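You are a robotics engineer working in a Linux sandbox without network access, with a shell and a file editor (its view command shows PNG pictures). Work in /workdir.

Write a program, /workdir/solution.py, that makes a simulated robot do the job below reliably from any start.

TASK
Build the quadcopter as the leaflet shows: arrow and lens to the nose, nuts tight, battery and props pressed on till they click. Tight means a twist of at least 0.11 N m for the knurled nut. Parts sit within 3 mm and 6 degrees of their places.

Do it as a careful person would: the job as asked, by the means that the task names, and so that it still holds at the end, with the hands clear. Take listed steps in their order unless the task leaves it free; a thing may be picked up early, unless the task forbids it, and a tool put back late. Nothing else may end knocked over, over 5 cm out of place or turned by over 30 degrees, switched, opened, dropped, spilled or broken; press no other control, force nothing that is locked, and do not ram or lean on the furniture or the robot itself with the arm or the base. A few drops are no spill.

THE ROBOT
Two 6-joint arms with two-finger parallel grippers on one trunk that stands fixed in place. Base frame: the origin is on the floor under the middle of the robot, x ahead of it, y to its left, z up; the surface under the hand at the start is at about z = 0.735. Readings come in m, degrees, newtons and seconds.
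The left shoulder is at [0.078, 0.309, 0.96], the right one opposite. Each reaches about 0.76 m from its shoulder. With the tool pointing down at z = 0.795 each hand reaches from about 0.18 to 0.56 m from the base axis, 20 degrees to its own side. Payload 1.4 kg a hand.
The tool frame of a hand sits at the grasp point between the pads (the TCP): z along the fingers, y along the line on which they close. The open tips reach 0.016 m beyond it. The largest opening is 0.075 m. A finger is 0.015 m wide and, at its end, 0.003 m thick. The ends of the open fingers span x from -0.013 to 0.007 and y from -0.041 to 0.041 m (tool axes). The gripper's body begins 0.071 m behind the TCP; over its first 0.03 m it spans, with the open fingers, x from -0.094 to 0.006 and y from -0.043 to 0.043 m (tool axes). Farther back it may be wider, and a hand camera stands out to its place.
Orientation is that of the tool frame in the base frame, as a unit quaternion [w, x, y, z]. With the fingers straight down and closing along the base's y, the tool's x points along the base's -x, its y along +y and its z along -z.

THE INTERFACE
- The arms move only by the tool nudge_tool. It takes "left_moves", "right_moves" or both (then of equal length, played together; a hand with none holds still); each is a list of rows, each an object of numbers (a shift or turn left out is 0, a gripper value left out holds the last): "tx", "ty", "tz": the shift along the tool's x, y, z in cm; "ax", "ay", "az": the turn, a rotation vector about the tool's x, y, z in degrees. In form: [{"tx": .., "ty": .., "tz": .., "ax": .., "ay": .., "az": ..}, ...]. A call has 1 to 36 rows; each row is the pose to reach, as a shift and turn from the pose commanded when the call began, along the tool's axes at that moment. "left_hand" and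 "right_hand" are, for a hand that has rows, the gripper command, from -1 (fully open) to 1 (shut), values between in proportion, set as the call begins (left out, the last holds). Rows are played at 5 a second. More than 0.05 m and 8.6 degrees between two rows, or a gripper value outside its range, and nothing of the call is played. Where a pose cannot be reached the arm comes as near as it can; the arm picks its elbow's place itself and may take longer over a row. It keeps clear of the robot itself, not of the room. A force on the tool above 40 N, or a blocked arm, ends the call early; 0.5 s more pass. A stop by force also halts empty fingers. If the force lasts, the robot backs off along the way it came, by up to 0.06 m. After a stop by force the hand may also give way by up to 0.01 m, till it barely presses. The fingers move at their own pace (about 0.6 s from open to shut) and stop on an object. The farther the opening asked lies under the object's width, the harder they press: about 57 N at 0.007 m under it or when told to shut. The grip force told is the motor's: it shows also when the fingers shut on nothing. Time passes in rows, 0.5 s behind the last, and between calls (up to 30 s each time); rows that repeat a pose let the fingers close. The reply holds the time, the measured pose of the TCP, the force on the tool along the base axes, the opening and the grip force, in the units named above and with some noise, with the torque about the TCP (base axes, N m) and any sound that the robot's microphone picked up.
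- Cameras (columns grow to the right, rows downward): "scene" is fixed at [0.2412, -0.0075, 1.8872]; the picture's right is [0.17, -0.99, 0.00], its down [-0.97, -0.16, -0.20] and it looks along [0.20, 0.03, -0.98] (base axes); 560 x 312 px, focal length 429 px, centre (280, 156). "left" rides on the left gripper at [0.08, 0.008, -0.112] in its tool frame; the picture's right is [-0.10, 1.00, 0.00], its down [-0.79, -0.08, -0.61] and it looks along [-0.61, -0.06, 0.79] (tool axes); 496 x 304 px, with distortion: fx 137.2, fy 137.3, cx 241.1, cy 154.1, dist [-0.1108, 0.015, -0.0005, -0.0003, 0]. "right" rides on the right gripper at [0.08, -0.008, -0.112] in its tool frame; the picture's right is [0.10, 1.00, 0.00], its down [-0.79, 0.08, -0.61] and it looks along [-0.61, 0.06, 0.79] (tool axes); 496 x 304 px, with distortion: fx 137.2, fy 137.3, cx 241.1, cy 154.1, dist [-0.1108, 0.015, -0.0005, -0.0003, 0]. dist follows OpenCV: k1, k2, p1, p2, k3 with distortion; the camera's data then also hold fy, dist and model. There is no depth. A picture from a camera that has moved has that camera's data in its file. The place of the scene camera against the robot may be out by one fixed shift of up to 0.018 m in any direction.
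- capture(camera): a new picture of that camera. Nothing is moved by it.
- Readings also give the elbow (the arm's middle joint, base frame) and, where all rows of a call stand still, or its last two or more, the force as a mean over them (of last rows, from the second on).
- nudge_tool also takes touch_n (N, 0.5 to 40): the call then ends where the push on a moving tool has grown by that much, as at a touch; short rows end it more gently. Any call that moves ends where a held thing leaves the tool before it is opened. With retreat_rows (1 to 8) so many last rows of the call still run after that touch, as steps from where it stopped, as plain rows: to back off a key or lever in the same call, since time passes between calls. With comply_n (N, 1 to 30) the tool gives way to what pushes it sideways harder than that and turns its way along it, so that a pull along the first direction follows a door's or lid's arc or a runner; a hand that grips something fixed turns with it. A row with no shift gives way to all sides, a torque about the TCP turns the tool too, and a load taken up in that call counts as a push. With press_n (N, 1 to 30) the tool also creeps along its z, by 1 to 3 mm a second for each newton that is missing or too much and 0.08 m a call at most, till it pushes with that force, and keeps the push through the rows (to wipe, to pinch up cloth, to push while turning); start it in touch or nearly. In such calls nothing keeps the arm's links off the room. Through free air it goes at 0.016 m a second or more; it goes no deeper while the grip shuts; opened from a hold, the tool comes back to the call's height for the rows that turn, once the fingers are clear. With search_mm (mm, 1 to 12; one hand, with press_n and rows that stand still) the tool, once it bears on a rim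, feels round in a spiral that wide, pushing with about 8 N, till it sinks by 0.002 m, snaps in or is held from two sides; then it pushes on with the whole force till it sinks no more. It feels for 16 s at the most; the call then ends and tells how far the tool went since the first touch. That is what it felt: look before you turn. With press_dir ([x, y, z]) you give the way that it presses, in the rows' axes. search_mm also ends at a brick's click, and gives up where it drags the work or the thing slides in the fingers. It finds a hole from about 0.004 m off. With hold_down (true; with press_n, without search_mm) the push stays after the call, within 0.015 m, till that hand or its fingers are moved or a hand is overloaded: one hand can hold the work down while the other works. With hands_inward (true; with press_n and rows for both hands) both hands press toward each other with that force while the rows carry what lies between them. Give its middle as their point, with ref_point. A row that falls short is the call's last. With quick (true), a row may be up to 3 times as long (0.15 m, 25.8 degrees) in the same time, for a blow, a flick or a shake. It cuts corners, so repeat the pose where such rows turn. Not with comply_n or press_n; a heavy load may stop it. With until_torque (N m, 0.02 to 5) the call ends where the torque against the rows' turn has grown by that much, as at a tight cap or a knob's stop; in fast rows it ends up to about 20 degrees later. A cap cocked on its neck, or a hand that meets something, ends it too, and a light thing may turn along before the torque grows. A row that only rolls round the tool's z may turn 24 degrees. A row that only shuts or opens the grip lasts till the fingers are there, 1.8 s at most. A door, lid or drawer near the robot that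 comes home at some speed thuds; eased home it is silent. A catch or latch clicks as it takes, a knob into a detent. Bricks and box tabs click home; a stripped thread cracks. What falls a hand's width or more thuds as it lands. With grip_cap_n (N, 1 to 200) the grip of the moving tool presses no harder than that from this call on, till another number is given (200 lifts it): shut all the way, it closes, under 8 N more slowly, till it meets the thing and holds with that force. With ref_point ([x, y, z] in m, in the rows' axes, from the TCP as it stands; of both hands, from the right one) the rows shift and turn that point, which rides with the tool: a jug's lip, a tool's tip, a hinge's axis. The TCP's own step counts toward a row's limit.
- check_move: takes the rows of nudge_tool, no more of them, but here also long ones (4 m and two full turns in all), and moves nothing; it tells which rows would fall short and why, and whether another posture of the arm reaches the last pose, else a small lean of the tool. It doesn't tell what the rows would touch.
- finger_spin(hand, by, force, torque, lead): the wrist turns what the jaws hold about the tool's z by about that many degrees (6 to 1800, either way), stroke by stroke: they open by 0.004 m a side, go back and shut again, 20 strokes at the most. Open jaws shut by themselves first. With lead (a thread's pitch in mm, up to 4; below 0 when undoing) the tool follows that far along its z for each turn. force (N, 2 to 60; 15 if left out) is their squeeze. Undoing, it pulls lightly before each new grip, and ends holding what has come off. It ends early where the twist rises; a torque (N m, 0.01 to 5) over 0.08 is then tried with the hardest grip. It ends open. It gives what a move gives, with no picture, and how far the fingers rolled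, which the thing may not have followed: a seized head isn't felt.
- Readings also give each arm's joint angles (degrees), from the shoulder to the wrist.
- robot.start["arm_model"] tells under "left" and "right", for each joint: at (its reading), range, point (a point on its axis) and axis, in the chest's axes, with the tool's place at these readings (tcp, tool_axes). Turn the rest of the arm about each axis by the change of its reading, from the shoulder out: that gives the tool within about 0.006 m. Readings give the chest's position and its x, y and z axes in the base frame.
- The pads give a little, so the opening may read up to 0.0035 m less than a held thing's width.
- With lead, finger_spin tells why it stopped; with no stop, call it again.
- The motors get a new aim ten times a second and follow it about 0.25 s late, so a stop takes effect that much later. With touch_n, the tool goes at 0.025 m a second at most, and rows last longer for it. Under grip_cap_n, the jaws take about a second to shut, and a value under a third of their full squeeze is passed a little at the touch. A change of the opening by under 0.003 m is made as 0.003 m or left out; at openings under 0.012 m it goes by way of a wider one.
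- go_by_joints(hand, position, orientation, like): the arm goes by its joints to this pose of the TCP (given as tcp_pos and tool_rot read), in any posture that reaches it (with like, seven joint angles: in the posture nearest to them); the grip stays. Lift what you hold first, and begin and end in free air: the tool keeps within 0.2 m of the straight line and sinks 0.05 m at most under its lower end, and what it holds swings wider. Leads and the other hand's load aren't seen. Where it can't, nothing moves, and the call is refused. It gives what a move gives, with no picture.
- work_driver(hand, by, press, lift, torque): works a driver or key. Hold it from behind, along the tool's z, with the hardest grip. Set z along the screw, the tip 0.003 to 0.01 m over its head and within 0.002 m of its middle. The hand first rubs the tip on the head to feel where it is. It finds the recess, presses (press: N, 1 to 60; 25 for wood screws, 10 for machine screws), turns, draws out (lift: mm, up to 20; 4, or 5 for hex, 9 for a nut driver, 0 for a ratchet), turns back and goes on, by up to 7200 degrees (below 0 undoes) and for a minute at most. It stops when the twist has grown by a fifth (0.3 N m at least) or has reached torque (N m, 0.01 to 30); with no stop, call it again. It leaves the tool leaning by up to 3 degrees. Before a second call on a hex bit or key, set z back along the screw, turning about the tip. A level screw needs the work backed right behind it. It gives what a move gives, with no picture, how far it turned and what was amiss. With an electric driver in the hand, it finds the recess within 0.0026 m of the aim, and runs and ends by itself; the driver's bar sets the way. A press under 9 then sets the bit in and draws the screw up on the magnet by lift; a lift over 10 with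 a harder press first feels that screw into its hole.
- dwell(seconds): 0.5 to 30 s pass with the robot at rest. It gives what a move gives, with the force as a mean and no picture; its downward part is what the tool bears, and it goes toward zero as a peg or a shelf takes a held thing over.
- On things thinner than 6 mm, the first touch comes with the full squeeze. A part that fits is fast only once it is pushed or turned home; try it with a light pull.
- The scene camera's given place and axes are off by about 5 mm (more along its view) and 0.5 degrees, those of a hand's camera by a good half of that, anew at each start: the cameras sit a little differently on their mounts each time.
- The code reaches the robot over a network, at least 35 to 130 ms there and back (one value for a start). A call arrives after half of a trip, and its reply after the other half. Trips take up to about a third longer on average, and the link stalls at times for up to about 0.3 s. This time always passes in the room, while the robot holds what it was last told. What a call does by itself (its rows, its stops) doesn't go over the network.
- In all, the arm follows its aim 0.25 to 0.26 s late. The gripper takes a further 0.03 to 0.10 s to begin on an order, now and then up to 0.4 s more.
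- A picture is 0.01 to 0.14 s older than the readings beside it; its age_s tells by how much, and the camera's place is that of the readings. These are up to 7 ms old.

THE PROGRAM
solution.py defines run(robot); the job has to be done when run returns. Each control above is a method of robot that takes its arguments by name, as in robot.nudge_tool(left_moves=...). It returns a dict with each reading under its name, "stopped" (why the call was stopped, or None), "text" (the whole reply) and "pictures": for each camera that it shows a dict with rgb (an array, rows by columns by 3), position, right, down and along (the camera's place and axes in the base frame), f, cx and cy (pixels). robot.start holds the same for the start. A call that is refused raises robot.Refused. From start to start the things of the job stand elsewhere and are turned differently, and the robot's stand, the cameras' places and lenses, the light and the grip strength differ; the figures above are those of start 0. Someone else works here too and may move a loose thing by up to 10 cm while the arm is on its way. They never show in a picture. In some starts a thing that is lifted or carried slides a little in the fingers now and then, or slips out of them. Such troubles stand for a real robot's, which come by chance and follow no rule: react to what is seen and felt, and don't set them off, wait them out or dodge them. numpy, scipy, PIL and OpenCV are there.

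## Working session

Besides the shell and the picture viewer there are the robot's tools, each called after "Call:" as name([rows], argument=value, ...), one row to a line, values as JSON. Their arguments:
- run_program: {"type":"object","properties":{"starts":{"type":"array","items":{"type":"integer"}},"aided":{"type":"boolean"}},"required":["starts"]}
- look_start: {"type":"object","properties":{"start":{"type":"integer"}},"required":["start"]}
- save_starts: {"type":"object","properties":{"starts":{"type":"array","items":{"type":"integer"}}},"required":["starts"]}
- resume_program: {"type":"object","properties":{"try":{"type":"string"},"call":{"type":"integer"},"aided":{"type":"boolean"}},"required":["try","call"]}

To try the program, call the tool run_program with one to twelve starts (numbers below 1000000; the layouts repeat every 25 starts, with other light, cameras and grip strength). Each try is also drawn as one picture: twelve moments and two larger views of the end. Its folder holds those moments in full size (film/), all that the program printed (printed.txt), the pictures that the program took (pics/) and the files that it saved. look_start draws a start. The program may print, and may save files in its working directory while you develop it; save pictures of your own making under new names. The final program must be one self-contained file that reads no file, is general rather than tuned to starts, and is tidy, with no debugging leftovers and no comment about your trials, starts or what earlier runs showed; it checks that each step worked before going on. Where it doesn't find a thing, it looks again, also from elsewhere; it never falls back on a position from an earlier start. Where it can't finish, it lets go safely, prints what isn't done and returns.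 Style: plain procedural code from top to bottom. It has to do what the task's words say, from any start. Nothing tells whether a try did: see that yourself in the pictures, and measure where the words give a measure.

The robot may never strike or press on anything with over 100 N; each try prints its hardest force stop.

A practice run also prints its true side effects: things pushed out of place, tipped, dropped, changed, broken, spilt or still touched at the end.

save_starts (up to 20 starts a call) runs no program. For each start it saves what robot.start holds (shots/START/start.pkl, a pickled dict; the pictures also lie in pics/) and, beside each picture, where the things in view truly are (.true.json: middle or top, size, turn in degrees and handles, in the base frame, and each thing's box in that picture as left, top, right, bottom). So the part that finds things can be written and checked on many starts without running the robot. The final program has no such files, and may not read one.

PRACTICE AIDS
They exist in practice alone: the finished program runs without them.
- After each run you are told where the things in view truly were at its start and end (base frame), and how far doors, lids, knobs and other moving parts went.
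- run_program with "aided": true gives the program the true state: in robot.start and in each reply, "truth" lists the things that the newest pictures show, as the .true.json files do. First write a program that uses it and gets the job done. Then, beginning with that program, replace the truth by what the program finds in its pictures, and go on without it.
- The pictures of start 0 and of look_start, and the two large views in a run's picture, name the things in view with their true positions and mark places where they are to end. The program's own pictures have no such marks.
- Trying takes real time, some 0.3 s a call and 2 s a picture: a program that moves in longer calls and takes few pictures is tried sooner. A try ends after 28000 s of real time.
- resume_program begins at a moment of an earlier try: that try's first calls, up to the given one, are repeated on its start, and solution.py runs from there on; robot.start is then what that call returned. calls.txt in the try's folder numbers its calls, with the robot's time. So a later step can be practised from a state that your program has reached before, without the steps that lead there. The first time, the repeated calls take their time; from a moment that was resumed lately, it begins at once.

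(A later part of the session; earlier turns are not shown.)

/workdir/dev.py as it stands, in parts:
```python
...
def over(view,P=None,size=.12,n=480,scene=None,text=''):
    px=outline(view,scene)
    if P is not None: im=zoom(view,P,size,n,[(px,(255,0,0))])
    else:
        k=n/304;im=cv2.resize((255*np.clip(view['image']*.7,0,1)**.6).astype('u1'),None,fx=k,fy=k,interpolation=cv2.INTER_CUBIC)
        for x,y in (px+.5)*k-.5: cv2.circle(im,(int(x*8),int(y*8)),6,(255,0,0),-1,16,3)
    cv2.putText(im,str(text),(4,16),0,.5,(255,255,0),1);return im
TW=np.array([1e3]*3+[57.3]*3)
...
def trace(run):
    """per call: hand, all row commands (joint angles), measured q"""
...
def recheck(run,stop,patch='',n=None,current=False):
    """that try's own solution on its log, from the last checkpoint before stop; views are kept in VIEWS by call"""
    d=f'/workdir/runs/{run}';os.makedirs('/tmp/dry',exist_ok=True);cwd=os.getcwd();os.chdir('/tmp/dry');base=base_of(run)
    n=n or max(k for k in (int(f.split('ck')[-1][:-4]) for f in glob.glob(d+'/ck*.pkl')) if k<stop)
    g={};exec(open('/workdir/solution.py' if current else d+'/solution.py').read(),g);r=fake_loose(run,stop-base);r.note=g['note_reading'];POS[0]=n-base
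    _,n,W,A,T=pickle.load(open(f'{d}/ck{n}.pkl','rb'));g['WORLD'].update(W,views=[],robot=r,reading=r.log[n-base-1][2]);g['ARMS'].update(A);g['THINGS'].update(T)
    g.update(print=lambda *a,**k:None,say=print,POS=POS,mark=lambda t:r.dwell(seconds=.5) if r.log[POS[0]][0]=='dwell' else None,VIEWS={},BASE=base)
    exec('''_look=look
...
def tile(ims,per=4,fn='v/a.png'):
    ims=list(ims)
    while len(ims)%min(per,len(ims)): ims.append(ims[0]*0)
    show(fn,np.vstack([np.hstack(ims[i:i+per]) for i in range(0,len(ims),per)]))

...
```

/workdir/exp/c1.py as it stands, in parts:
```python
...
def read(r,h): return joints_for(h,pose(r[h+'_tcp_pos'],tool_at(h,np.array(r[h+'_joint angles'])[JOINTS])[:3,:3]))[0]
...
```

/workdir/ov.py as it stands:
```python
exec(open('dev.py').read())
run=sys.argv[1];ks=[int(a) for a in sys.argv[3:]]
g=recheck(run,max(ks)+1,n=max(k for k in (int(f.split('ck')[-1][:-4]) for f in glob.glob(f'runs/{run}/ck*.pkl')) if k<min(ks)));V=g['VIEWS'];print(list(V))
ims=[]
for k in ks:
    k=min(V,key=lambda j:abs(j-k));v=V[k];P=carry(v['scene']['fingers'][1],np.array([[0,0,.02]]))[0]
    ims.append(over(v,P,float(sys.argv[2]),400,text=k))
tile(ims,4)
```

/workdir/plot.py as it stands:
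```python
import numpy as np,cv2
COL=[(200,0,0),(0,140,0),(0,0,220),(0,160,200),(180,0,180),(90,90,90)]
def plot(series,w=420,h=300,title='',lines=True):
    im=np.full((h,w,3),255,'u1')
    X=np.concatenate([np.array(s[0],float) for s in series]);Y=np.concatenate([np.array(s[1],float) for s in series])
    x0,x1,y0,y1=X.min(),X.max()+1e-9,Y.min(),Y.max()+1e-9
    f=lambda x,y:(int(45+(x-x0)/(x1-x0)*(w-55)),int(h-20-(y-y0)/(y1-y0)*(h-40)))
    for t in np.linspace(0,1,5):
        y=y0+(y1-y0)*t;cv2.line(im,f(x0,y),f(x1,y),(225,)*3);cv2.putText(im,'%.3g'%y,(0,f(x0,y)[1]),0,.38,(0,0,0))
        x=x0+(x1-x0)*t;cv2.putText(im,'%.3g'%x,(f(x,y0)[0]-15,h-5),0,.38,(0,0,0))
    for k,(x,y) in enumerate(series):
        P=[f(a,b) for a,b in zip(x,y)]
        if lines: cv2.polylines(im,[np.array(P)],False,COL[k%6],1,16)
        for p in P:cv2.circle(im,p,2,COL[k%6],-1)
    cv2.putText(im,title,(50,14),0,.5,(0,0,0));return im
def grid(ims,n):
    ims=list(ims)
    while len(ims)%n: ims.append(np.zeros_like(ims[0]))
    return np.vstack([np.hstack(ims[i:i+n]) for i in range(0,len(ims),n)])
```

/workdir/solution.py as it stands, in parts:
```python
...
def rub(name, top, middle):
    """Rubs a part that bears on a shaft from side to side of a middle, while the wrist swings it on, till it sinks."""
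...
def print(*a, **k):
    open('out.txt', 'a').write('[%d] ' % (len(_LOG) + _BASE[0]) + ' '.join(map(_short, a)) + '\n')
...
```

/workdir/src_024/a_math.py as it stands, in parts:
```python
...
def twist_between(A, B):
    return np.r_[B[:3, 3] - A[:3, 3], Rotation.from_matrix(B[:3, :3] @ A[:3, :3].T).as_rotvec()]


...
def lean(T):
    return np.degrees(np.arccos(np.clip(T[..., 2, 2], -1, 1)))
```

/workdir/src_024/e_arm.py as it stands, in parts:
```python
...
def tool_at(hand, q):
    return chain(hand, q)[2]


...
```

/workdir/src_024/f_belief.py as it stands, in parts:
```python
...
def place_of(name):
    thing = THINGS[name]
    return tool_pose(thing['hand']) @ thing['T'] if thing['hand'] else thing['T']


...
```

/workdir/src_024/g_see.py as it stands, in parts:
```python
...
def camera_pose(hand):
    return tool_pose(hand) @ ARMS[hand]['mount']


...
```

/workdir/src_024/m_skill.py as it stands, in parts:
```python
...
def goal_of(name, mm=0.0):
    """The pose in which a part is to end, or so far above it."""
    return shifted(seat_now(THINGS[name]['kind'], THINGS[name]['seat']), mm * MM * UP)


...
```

```bash
cd /workdir && awk -F'[][]' '$2>=1395 && $2<=1475' runs/024_start111/out.txt | grep -v "tuned" | sed -E 's/([^0-9])0\./\1./g' | awk '/rub/{printf "%s,%s,%s ", $3,$4,$5; r=1; next} {if(r) print ""; r=0; print substr($0,1,120)}' | head -40; python3 ov.py 024_start111 .07 1397 1420 1500 1596
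```

```text
[1397] there? 117 .97 .68 ((.68 1.5 (.18 2.8)))
[1397] PLAN orange prop 2 left (-95 95) 1 1.1 14.4 .09 .72
[1400] there? 86 .88 .63 ((.62 .19 (.14 .29)))
[1403] down (9.4 -6.1 -6.0 -.69 -1.6 -.26) (-.41 -.18 4.8) gap 16.0 (27 32 114 31 87 20)
[1404] down (9.4 -5.3 -5.4 -1.2 -2.5 -.17) (-1.7 2.3 6.0) gap 16.0 (27 33 113 32 87 20)
[1405] down (9.3 -5.7 -5.4 -1.2 -2.5 -.16) (-1.8 1.7 6.0) gap 16.0 (27 33 113 32 87 20)
[1410] lifted (88 .92 1.3) (-.17 .13 .36 -.29 .27 -.41) 13.9 (3.8 1.1)
[1412] over (88 .89 .72) (303 .94 4.4) (-7.9 5.8 23 .61 1.9 -.19) (37 40 87 51 87 -8.3)
[1414]  seen (88 .86 .64) (289 .96 3.5) (.00 .00)
[1423]   dipped (-3.0 1.0 .64 -.85 .09 -.30) (.72 -.10 3.6)
[1424]   dipped (-3.0 1.3 .22 -.93 .15 -.20) (-.48 .12 3.6)
2.9,2.8,.14 -.77,4.2,-.17 
[1429]  seen (88 .85 .32) (290 .95 2.9) (-.00 .00)
[1437]   dipped (1.0 -2.3 .81 -2.7 -1.2 -.06) (-.17 -.19 2.9)
[1438]   dipped (1.3 -1.8 .64 -2.7 -1.1 .04) (-.33 -.68 5.6)
3.6,-2.0,.15 -.03,-1.00,-.38 5.2,-.33,-.11 1.0,.32,-.19 8.7,1.5,-.26 -1.6,4.4,-.66 
[1447]  seen (89 .89 .38) (292 .95 .99) (.00 .00)
[1456]   dipped (1.4 -2.1 .51 -4.8 -.84 .04) (-1.6 -.57 3.5)
[1457]   dipped (1.6 -1.9 .32 -4.8 -.69 .05) (.69 -.09 5.1)
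3.3,-2.3,-.01 -.57,-1.3,-.08 3.6,-1.9,.12 -.86,-.84,-.08 4.0,-1.5,-.38 -3.7,2.1,-1.2 2.5,2.4,-1.7 -2.5,3.3,-2.0 2.5,2.5,-1.9 -2.6,3.3,-1.8 2.9,2.6,-1.7 -2.5,3.7,-2.0 2.8,3.0,-1.8 -2.3,3.9,-1.8 3.1,3.3,-1.9 -2.1,4.0,-1.8 3.4,3.5,-1.5 -1.8,4.3,-1.8 [1385, 1387, 1392, 1397, 1400, 1402, 1410, 1412, 1414, 1429, 1447, 1478, 1500, 1516, 1536, 1563, 1582, 1596]
```

View /workdir/v/a.png

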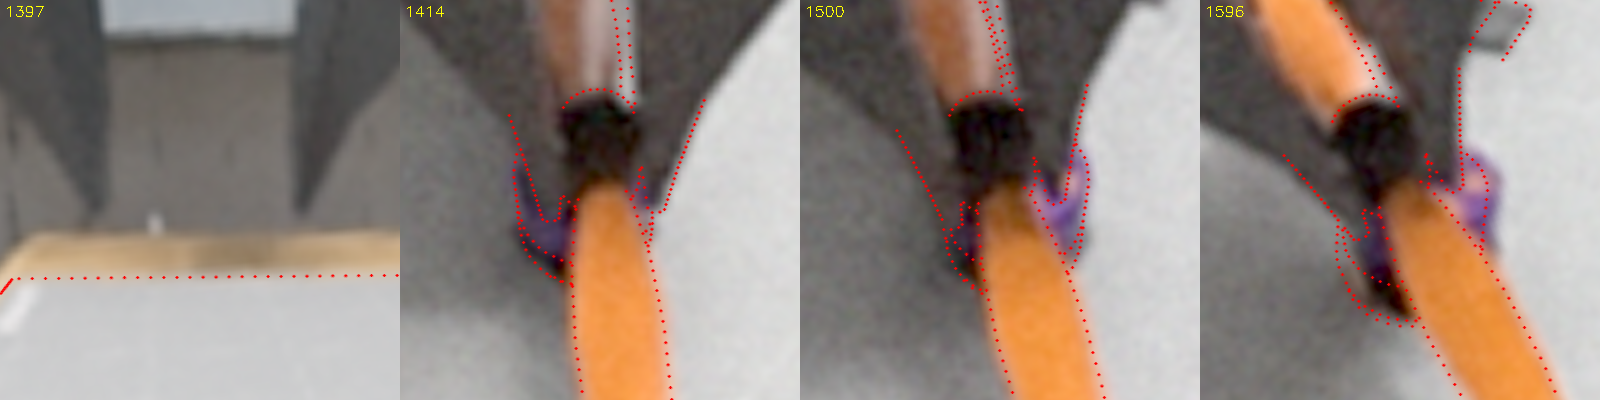

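```bash
cd /workdir && grep -l search_mm exp/* runs/*/solution.py 2>/dev/null | head; ls exp; cat > /tmp/p.py <<'E'
import re,sys,glob
for f in sorted(glob.glob('runs/024_*/out.txt')):
    cur=None
    for l in open(f):
        w=l.replace('(',' ').replace(')',' ').split()
        if len(w)<2: continue
        if w[1] in('MARK','PLAN'):
            if cur and 'd' in cur[12:]: print(cur[:250])
            cur=None
            if w[1]=='PLAN' and 'prop' in l and 'False' not in l: cur='%s %s %s%s,%s t%s:'%(f.split('start')[1][:-8],w[0],w[5][0],w[6],w[7],w[-1]);n=0;rub=[]
        if cur is None: continue
        if w[1]=='rub': rub.append(w[2:5]);continue
        if rub: cur+=' R%d(%.0f>%.0f z%.0f)'%(len(rub),float(rub[0][1]),float(rub[-1][1]),float(rub[-1][2]));rub=[]
        if w[1]=='tuned': t=w[6:12]
        if w[1]=='dipped':
            n+=1
            if float(w[4])<-3: cur+=' d-IN'
            elif n%2: cur+=' d[%.0f]'%max(abs(float(w[5])),abs(float(w[6])))
        if w[1]=='down' and len(w)<13: cur+=' >(%s %s)'%(w[2],w[3])
E
python3 /tmp/p.py; python3 ov.py 024_start111 .16 1400 1402 1410
```

```text
a1.py
b1.py
c1.py
full.py
harness.py
i1.py
j1.py
j2.py
n1.py
n2.py
s1.py
111 [793] l95,95 t25: d[0] R5(4>5 z-1) d[3] R6(-1>-2 z-5) d[5] R22(-1>1 z-2) d[9] d-IN d[5] R22(-7>-2 z-2) d[7] R12(-10>-12 z-7) d[12] R10(-7>-8 z-6) d[16] R9(-4>-1 z-3) d[17] R12(-6>-6 z-6)
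111 [1034] l95,95 t24: d-IN d[4] R22(-7>-4 z-2) d[6] R22(-5>-3 z-2) d[8] R22(-4>-2 z-2) d-IN d-IN d-IN d-IN d-IN d-IN
111 [1227] l95,95 t25: d[1] R3(-7>-12 z-8) d-IN d-IN d-IN d-IN d-IN >(-0.99 -1.2)
111 [1321] r95,-95 t15.3: d[0] R6(0>1 z-7) >(1.6 1.9)
111 [1358] r-95,-95 t0.70: d[1] d-IN >(-0.08 0.12)
111 [1397] l-95,95 t0.72: d[1] R2(3>4 z-0) d[3] R6(-2>4 z-1) d[5] R18(-2>4 z-2) d[8] R12(-4>5 z-2) d[11] R6(-3>9 z-5) d[15] R11(1>3 z-3) d[14] R14(1>4 z-1) d[17] R6(-5>8 z-7) d[21] R4(-4>4 z-7) d-IN >(-4.8 -1.6) >(-5.0 -1.1)
112 [750] r95,95 t45: d[0] R1(1>1 z-6) >(1.3 0.80)
112 [801] r95,-95 t35: d[1] R1(-1>-1 z-4) >(0.77 0.49)
112 [842] r-95,-95 t5.0: d[1] R2(-0>-1 z-4) >(1.2 -0.35)
112 [873] l-95,95 t15.2: d[1] R2(-1>-1 z-3) d[2] R5(-5>-6 z-5) d[3] R5(-2>-2 z-3) d[2] R8(-1>-0 z-3) d[3] R17(-1>-0 z-3) d[3] R19(-4>-1 z-4) >(-0.48 0.38)
113 [876] r95,95 t45: d[0] R10(-1>-1 z-3) d[1] R8(-5>-3 z-6) >(-1.3 -0.32)
113 [947] r95,-95 t30: d[1] R5(-0>2 z-3) d[1] R7(-3>-4 z-7) d[5] R15(-3>3 z-7) d[9] R7(-3>-4 z-8) d[12] R9(-3>-1 z-8) d[17] R5(-4>-5 z-7) d[20] R1(-6>-6 z-6) d[23] R2(-2>-2 z-3) d[25] R3(-1>-1 z-3) d[28]
113 [1105] r95,-95 t30: d-IN >(0.40 0.14)
113 [1146] r-95,-95 t5.1: d[1] d-IN
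113 [1201] l-95,95 t10.1: d[0] d-IN >(-1.6 -1.5)
114 [1881] l95,95 t45: d[0] R22(-1>2 z-2) d[1] R1(-2>-2 z-6) >(-0.81 -1.9)
114 [1943] r95,-95 t45: d[1] d-IN >(0.69 -1.5)
114 [1991] r-95,-95 t10.1: d-IN >(-0.86 0.28)
114 [2065] l-95,95 t15.1: d-IN >(0.14 0.74)
115 [922] l95,95 t35: d[0] R22(-1>1 z-2) d[1] R6(-3>-2 z-6) >(-1.4 -0.87)
115 [993] r95,-95 t30: d[0] R1(0>0 z-6) >(0.70 1.2)
115 [1063] r-95,-95 t5.0: d[1] d-IN
115 [1109] l-95,95 t5.1: d[1] R3(-0>1 z-4) >(-0.74 -0.29)
116 [657] l95,95 t25: d[0] R22(-1>1 z-1) d[1] R1(-2>-2 z-4) >(-0.46 -0.04)
116 [715] r95,-95 t30: d[2] R15(-0>5 z-2) d[3] R6(-2>1 z-6) >(2.2 0.74)
116 [775] r-95,-95 t4.9: d[2] R7(1>3 z-4) >(-2.5 2.3)
116 [826] l-95,95 t0.47: d[0] d-IN >(0.42 0.08)
121 [1243] l95,95 t63: d[8] R22(-3>-1 z14) d[14] R22(0>1 z32) d[29] R22(-1>-5 z87) d[117] d[117] d[117] d[117] d[118] d[118] d[118]
121 [1516] l95,95 t61: d-IN >(1.2 0.91)
121 [1531] r95,-95 t51: d[3] R6(3>3 z-3) d[5] R1(0>0 z-6) d[4] d-IN >(2.6 0.66)
121 [1612] r-95,-95 t15.2: d[1] d-IN >(0.28 -0.29) >(0.16 0.39)
121 [1638] r-95,95 t30: d[1] R8(-1>1 z-6) >(2.3 1.6)
[1385, 1387, 1392, 1397, 1400, 1402, 1410]
```

View /workdir/v/a.png

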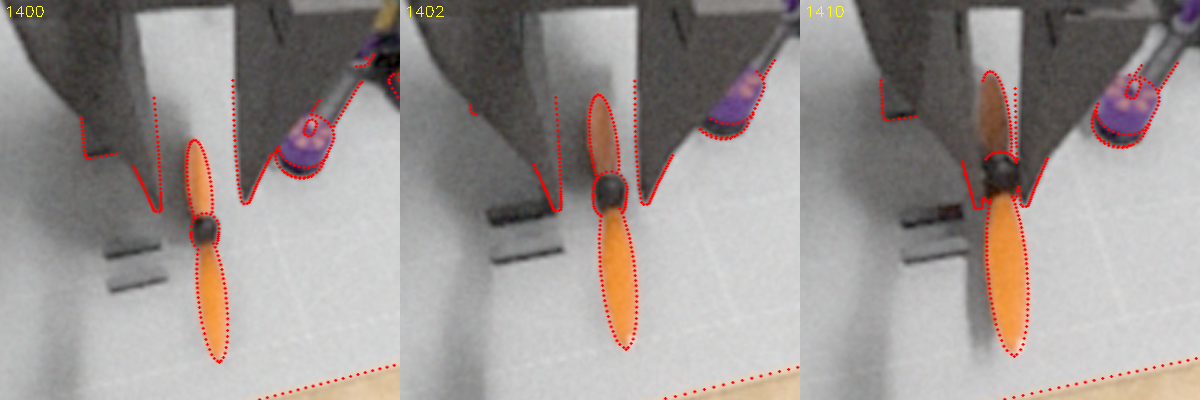

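```bash
cd /workdir && awk -F'[][]' '($2>=1232 && $2<=1310) || ($2>=1345 && $2<=1366) || ($2>=1490 && $2<=1531)' runs/024_start121/out.txt | grep -v "cut short" | sed -E 's/([^0-9])0\./\1./g' | awk '/rub/{n++; if(n%5==1) printf "%s,%s,%s,F%s ", $3,$4,$5,$9; r=1; next} {if(r) print ""; r=0; print substr($0,1,140)}' | head -60
```

```text
[1232] there? 91 .70 .76 ((.76 .35 (.08 .34)))
[1232] PLAN green prop 1 left (95 95) 1 8.0 14.4 63 63
[1235] there? 76 .58 .60 ((.60 1.1 (2.2 1.1)))
[1238] down (4.3 3.2 -.14 .47 -.09 .18) (-.01 .30 .20) gap 16.0 (38 43 126 -40 128 27)
[1239] down (1.5 .82 .99 .67 -.02 .27) (-.80 .39 -.51) gap 16.0 (38 44 126 -41 128 26)
[1243] lifted (12.4 .00 .00) (-.05 -.01 .11 .06 -.01 -.01) 13.5 (1.9 .67)
[1243] PLAN green prop 1 left (95 95) 1 7.1 14.4 62 63
[1245] over (12.4 .11 .10) (958 .57 11.7) (-4.3 -2.2 24 -.43 .17 -.59) (23 74 45 .37 95 5.1)
[1247]  seen (12.4 .00 .00) (859 .53 14.4) (.00 .00)
[1255]   tuned 7 (5.7 .18 .16) (1.6 -1.2 16.8 -2.5 -8.5 .04)
[1256]   dipped (-1.4 .19 10.2 -2.1 -7.6 .04) (-1.6 .69 4.5)
[1257]   dipped (-1.7 -.03 10.1 -2.1 -7.6 -.06) (-1.8 .78 6.2)
2.3,-2.8,11.3,F8.5) -3.8,-2.8,12.0,F7.0) 3.0,-2.6,13.1,F7.9) 1.9,-2.0,12.4,F5.3) 8.2,-1.6,14.2,F4.6) 
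[1282]  seen (12.4 .04 .01) (755 .53 12.3) (-.00 .00)
[1284]   tuned 2 (.05 .07 .12) (5.2 -2.6 28 -3.2 -13.6 .05)
[1285]   dipped (.45 -2.3 27 -3.2 -13.6 .05) (-2.7 .87 6.9)
[1286]   dipped (.06 -2.7 27 -3.2 -13.7 .04) (-1.4 1.7 9.8)
-2.3,.41,29,F5.1) 6.0,.73,30,F4.2) .21,.52,30,F8.0) 8.0,.72,31,F3.3) 
[1346]  seen (12.4 .06 .01) (62 .47 2.4) (.00 .00)
[1350] TEXT left hand out of reach, approached as far as the arm can: row 18 (row 18: joint 4 at its end (1 is at the shoulder); short by .0
[1354] TEXT left hand out of reach, approached as far as the arm can: row 3 (row 3: joint 6 at its end (1 is at the shoulder); short by .005
[1356] TEXT left hand out of reach, approached as far as the arm can: row 1 (row 1: joint 6 at its end (1 is at the shoulder); short by .003
[1357]   tuned 7 (40 56 85) (-9.6 17.5 164 -122 -8.2 33)
[1359]   dipped (-22 22 42 -117 -5.5 38) (-1.1 -.71 5.5)
[1360] TEXT the left forearm leant on something, up to 20 N
[1360]   dipped (-24 22 43 -118 -5.8 37) (-2.7 .77 5.6)
[1361] TEXT the left forearm leant on something, up to 16 N
[1362] TEXT the left forearm leant on something, up to 19 N
[1363] green prop 1 has slid in the fingers
[1363]  seen (20 .75 1.8) (655 .59 76) (-.00 .00)
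[1365] TEXT the left forearm leant on something, up to 17 N
[1493] there? 86 .64 .68 ((.67 .38 (.22 .40)))
[1493] PLAN green prop 1 left False 2 8.9 14.4 5.0 5.0
[1495] there? 94 .72 .71 ((.71 .31 (.77 180)))
[1498] down (1.8 .03 .91 .07 -.10 .06) (-1.0 1.4 -.12) gap 16.0 (31 58 67 58 83 -96)
[1502] lifted (84 .77 6.9) (.37 .05 .12 -.54 -.11 -3.4) 13.7 (1.1 3.5)
[1507] there? 92 .89 .74 ((.74 .43 (.28 .40)))
[1507] PLAN green prop 1 left (95 95) 1 7.5 14.4 60 61
[1509] there? 80 .67 .64 ((.63 .46 (.86 180)))
[1512] down (-1.8 1.3 -.62 .14 .31 .15) (.60 -.19 .21) gap 16.0 (17.9 39 141 -56 108 12.1)
[1516] lifted (10.3 .00 .00) (-.24 .01 .40 -.06 -.02 -.02) 13.5 (1.3 .38)
[1516] PLAN green prop 1 left (95 95) 1 6.7 14.4 60 61
[1518] over (10.7 .00 .00) (941 .56 26) (-3.1 .66 9.5 .56 1.8 -.98) (23 78 36 8.5 97 6.1)
[1520]  seen (10.7 .00 .00) (895 .54 15.2) (.00 .00)
[1521]   tuned 1 (.32 .06 .31) (1.3 -.11 4.5 -.25 -.16 -.19)
[1522]   dipped (-.19 2.2 -5.1 -.01 .38 -.09) (1.4 -.38 .32)
[1523]    down (1.2 .91 1.2 .02 -.17 .15) (-.72 .89 .49)
[1524]   pressed 16 16 (1.8 1.3 .32 -.10 -.53 .11) (-2.7 1.7 -.05) 13.5
[1525] TEXT heard: snap
[1525] TEXT stopped in row 7 (left hand): the arm was blocked; the commanded pose is now the measured one
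[1526]   pressed 24 19.0 (-3.9 5.2 -.84 .07 -.28 .32) (.67 -.59 2.2) 13.5
[1530] seated? 88 .85 (.69 -.31 -.75 1.0 .99 .64)
[1531] MARK orange prop 1 t=3882 real=13036
[1531] PLAN orange prop 1 right (95 -95) 1 5.5 14.4 50 51
```

```bash
cd /workdir && cat > /tmp/a.py <<'E'
exec(open('dev.py').read())
tr=trace('024_start121')
for i in range(1244,1258):
    if i in tr:
        h,c,q,rep=tr[i];T=tool_at(h,q);print(i,c[-1].round(1),q.round(1),(T[:3,3]*1e3).round(0),round(180-lean(T),1),rep[h+'_wrist_force'])
g=recheck('024_start121',1248,n=1217);V=g['VIEWS']
print(twist_between(goal_of('green prop 1',6.8),place_of('green prop 1'))*TW,camera_pose('left')[:3,3]*1e3)
tile([over(V[k],None,n=400,text=k) for k in (1245,1247)],2)
E
timeout 500 python3 /tmp/a.py
```

```text
1244 [23.4 75.1 41.3  2.  95.1  4.7] [23.4 74.  44.6  0.5 94.8  5. ] [712.  29. 813.] 61.0 [-0.6, 0.8, 0.6]
1246 [23.4 77.  41.9 -0.4 95.4  4.9] [23.5 75.6 45.  -2.6 95.4  5. ] [714.  28. 801.] 62.1 [1.1, -0.2, -1.1]
1248 [23.4 76.4 44.4 -4.4 95.8  4.3] [23.6 75.5 46.7 -5.6 95.8  4.7] [716.  28. 801.] 63.6 [0.5, -0.6, 0.5]
1249 [23.5 76.4 46.  -6.  95.9  3.9] [23.5 75.3 48.  -7.3 95.8  4.3] [716.  29. 798.] 64.1 [0.6, -1.6, 0.4]
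1250 [23.5 76.3 47.3 -7.3 95.9  3.9] [23.6 75.2 49.7 -8.  96.   4.3] [711.  31. 789.] 63.3 [0.4, -0.7, 0.1]
1251 [23.5 74.1 49.  -7.3 95.9  4. ] [23.6 73.6 50.6 -8.7 96.   4.3] [714.  30. 804.] 64.6 [1.6, -0.2, 0.3]
1252 [ 23.5  74.1  49.9 -10.8  95.9   4. ] [ 23.6  73.4  52.3 -11.8  96.    4.3] [715.  29. 804.] 66.2 [-0.3, 0.1, -0.7]
1253 [ 23.5  74.1  51.6 -13.3  95.9   3.6] [ 23.6  73.3  54.1 -14.4  96.    4. ] [714.  30. 800.] 67.1 [-0.1, 0.1, -0.8]
1254 [ 23.5  74.1  53.4 -16.   95.9   3.7] [ 23.6  73.2  55.4 -16.7  96.    4. ] [714.  29. 800.] 68.2 [0.0, -0.2, 1.5]
1255 [ 23.5  74.1  54.7 -18.2  95.9   3.7] [ 23.6  73.1  56.4 -19.5  96.    4. ] [716.  29. 804.] 70.1 [-0.1, 0.3, 0.5]
1256 [ 23.5  74.9  55.7 -18.7  95.9   3.7] [ 23.6  73.2  57.  -19.3  96.    4. ] [713.  30. 797.] 69.2 [-1.5, 0.7, 4.5]
1257 [ 23.5  75.   56.3 -18.7  95.9   3.7] [ 23.6  73.2  57.1 -19.4  95.9   4. ] [713.  30. 797.] 69.2 [-1.7, 0.8, 6.2]
[ 0.93 -1.55 11.97 -0.61 -2.36  0.12] [-44.68 136.19  29.56]
```

View /workdir/v/a.png

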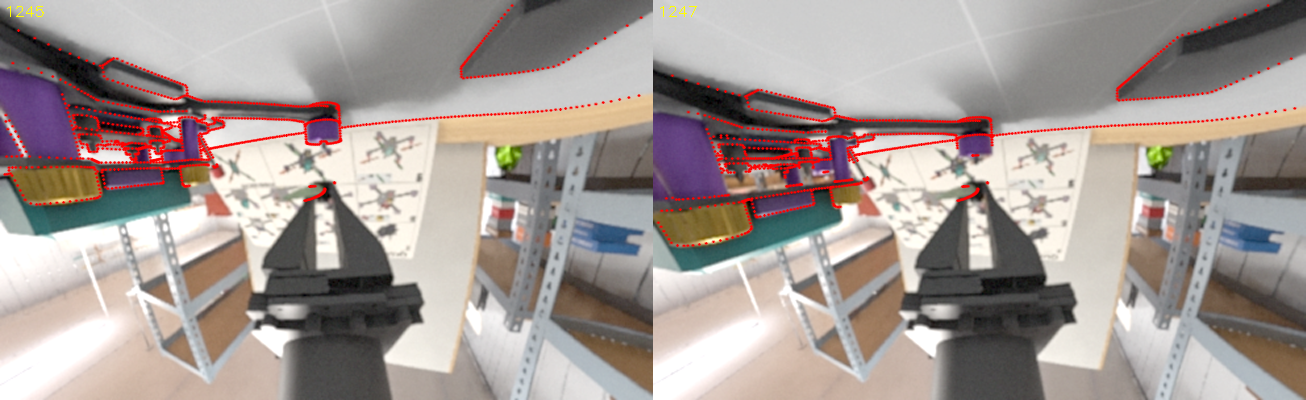

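```bash
cd /workdir; wc -l src/*; cat src/i_move.py
```

```text
    75 src/a_math.py
    95 src/b_solid.py
   102 src/c_parts.py
   110 src/d_cam.py
    73 src/e_arm.py
   181 src/f_belief.py
   183 src/g_see.py
   130 src/h_room.py
   186 src/i_move.py
   177 src/j_find.py
   162 src/k_spot.py
   262 src/l_plan.py
   276 src/m_skill.py
   162 src/n_fix.py
   141 src/o_job.py
  2315 total
# ---------------------------------------------------------------- moving arms with soft, sticky joints

STIFFNESS = np.radians([80, 80, 80, 10, 10, 10.0])
# A joint moves only when its command leads by some degrees: more under load, and not the same to both sides.
LOAD_FRICTION, SLACK = np.array([0, .12, 0, .5, 0, 0]), np.array([0, -.29, -.16, -.03, 0, 0])
PARKED = np.array([-15, 5, 95, 75, 90, 0.0])
OPEN = 0.075


def begin_arms(robot):
    """Each arm has its last command in joint angles, and what has been learnt about its friction."""
    WORLD['robot'] = robot
    for hand, arm in ARMS.items():
        arm['friction'] = np.array([.25, .13, .8, .6, .72, .7])
        set_command(hand)


def set_command(hand):
    """Makes the commanded pose the measured one, so that both are known again."""
    T, q = tool_at(hand, ARMS[hand]['q']), ARMS[hand]['q']
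    x, y, z, w = Rotation.from_matrix(T[:3, :3]).as_quat().tolist()
    ARMS[hand]['command'] = q
    try:
        note_reading(WORLD['robot'].go_by_joints(hand=hand, position=T[:3, 3].tolist(), orientation=[w, x, y, z],
                                                 like=np.insert(q, 2, 0).tolist()))
    except WORLD['robot'].Refused as refusal:
        print('could not set the command anew:', refusal)


def play(hand, commands, **options):
    """Plays joint commands as rows; tells whether all of them were played."""
    arm, rows, pace = ARMS[hand], [], 3 if options.get('quick') else 1
    for q in commands:
        last = rows[-1] if rows else arm['command']
        mm, degrees = gap_between(tool_at(hand, last), tool_at(hand, q))
        rows += list(np.linspace(last, q, 2 + int(max(mm / 42, degrees / 7.5) / pace))[1:])
    for first in range(0, len(rows), 36):
        part = rows[first:first + 36]
        steps = inverse(tool_at(hand, arm['command'])) @ tool_at(hand, part)
        steps = np.c_[steps[:, :3, 3] * 100, Rotation.from_matrix(steps[:, :3, :3]).as_rotvec(degrees=True)]
        moves = [dict(zip(('tx', 'ty', 'tz', 'ax', 'ay', 'az'), step)) for step in steps.tolist()]
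        try:
            reply = WORLD['robot'].nudge_tool(**{hand + '_moves': moves}, **options)
        except WORLD['robot'].Refused as refusal:
            reply = {**WORLD['reading'], 'heard': None, 'stopped': str(refusal)}
        note_reading(reply)
        arm['command'], WORLD['stopped'] = part[-1], reply['stopped'] or ''
        if reply['stopped'] or 'out of reach' in reply['text']:
            print('cut short:', reply['stopped'] or 'out of reach')
            set_command(hand)
            return False
    return True


def friction_band(hand, q):
    return ARMS[hand]['friction'] + LOAD_FRICTION * abs(weight_torques(hand, q))


def commands_along(hand, path):
    """Commands that drag the joints along a path; also the way that each one goes last, and where it should end.

    A joint that has nothing to do keeps its command, so that it cannot creep away.
    """
    at, way, commands, band = ARMS[hand]['q'], np.zeros(6), [], friction_band(hand, path[-1])
    kept = (ARMS[hand]['command'] - SLACK - at).clip(-0.7 * band, 0.7 * band)
    for q in path:
        way = np.where(abs(q - at) > 0.15, np.sign(q - at), way)
        at = np.where((q - at) * way > 0, q, at)
        commands.append(at + SLACK + np.where(way, way * band, kept))
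    return commands, way, at + kept * (way == 0)


def follow(hand, path, free=False, **options):
    """Moves along joint angles and ends with slack joints; a move through free air teaches about the friction."""
    arm, before = ARMS[hand], ARMS[hand]['q']
    commands, way, end = commands_along(hand, path)
    if not play(hand, commands + commands[-1:] * 2 + [end + SLACK] * 2, **options):
        return False
    miss = end - arm['q']
    if free and abs(miss).max() > 3.5:
        print('the arm is not where it was sent')
        set_command(hand)
        return False
    if free and arm['q'][2] > 55:
        moved = np.ptp(np.r_[[before], path], axis=0) > 2
        arm['friction'] = arm['friction'] + 0.1 * moved * way * miss.clip(-0.6, 0.6)
    return True


def slopes_at(hand, point):
    """How a point that rides with the tool shifts and turns, in the board's frame, for each degree of each joint."""
    stand, q = WORLD['stand'], ARMS[hand]['q']
    return both(stand[:3, :3]) @ joint_slopes(hand, q + angle_errors(hand, q), carry(inverse(stand), point[None])[0])


def felt_force(hand):
    reading = WORLD['reading']
    return WORLD['stand'][:3, :3] @ reading.get(hand + '_mean force', reading[hand + '_wrist_force'])


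def joint_line(hand, a, b, mm=30.0, degrees=6.0):
    """Joint angles from a (left out) to b, in steps that move the tool by no more than that."""
    far, turned = gap_between(tool_at(hand, a), tool_at(hand, b))
    return list(np.linspace(a, b, 2 + int(max(far / mm, turned / degrees, abs(b - a).max() / degrees)))[1:])


def risen(hand, q, height):
    """Joint angles with the tool that much higher, straight up as far as the arm reaches."""
    T = shifted(tool_at(hand, q), height * UP)
    straight = joints_for(hand, T)
    for share in (1, 0.6, 0.3, 0):
        other = q + share * (straight - q)
        if spare(other) > min(spare(q), 0) - 2.5:
            break
    for _ in range(2):
        other[1] += (T[2, 3] - tool_at(hand, other)[2, 3]) / joint_slopes(hand, other)[2, 1]
    return other


def rising(hand, q, height, mm=12.0):
    return [risen(hand, q, h) for h in np.linspace(0, height, 2 + int(height / MM / mm))[1:]]


def free_height(maps, hand, q):
    """How far the hand and its load are above all that is near them, at one set of readings or several."""
    T, name = tool_pose(hand, q), held_by(hand)
    room = headroom(maps, T, max(ARMS[hand]['opening'], 0.04), 16, 16)
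    if name:
        load = carry(T @ THINGS[name]['T'], SKIN[THINGS[name]['kind']][::3])
        room = np.minimum(room, (load[..., 2] - height_at(maps[16], load)).min(-1))
    return room


def travel(hand, goal, maps=None, **options):
    """Goes up, over and down to the joint readings of the goal."""
    for other in SIDE:
        if other != hand and abs(ARMS[other]['q'] - PARKED).max() > 6 and abs(goal - PARKED).max() > 1:
            travel(other, PARKED)
    maps = maps or terrain()
    for _ in range(3):
        ends = ARMS[hand]['q'], np.asarray(goal, float)
        needs = [np.clip(0.02 - free_height(maps, hand, q), 0, 0.09) for q in ends]
        for extra in np.arange(0, 0.21, 0.02):
            up, down = ([q] + rising(hand, q, need + extra, 20) for q, need in zip(ends, needs))
            across = joint_line(hand, up[-1], down[-1])
            if free_height(maps, hand, np.array(across)).min() > 0.012:
                break
        if follow(hand, up[1:] + across + down[-2::-1], True, **options):
            return True
        if WORLD['stopped']:
            return False
    return False


def grip_value(opening):
    return float(np.clip(1 - 2 * opening / OPEN, -1, 1))


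def set_jaws(hand, opening, **options):
    return play(hand, [ARMS[hand]['command']] * 6, **{hand + '_hand': grip_value(opening)}, **options)


def look(hand):
    view = digest(hand, WORLD['robot'].capture(camera=hand)['pictures'][hand])
    WORLD['views'] = WORLD['views'][-23:] + [view]
    return view


def pointing(hand, target, tilt, roll=0, swing=0):
    """Tool axes that lean outward from the shoulder toward a point."""
    toward = heading(target - carry(WORLD['stand'], shoulder(hand)[None])[0])
    return turn(2, toward + np.asarray(swing)) @ turn(1, -np.asarray(tilt)) @ turn(2, roll) @ DOWN


def viewing_angles(hand, target, distance, maps, swing=0, least_tilt=0):
    """Readings at which the hand points at a target from that far off, leaning as little as it can."""
    tilt, swings, back = (v.ravel() for v in np.meshgrid(
        np.arange(least_tilt, 66, 5.0), swing * np.array([1, 0.5, 0]), distance + np.arange(0, 0.2, 0.02)))
    R = pointing(hand, target, tilt, 0, swings)
    T = pose(target - back[:, None] * R[:, :, 2], R)
    q = readings_for(hand, T)
    cost = tilt + abs(swings - swing) + back / MM
    for i in np.argsort(cost):
        if spare(q[i]) > 6 and wrist_over_table(T[i]) and headroom(maps, T[i], OPEN, 16, 16) > 0.02 and T[i, 2, 3] > 0.085:
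            return q[i]
    return None
```

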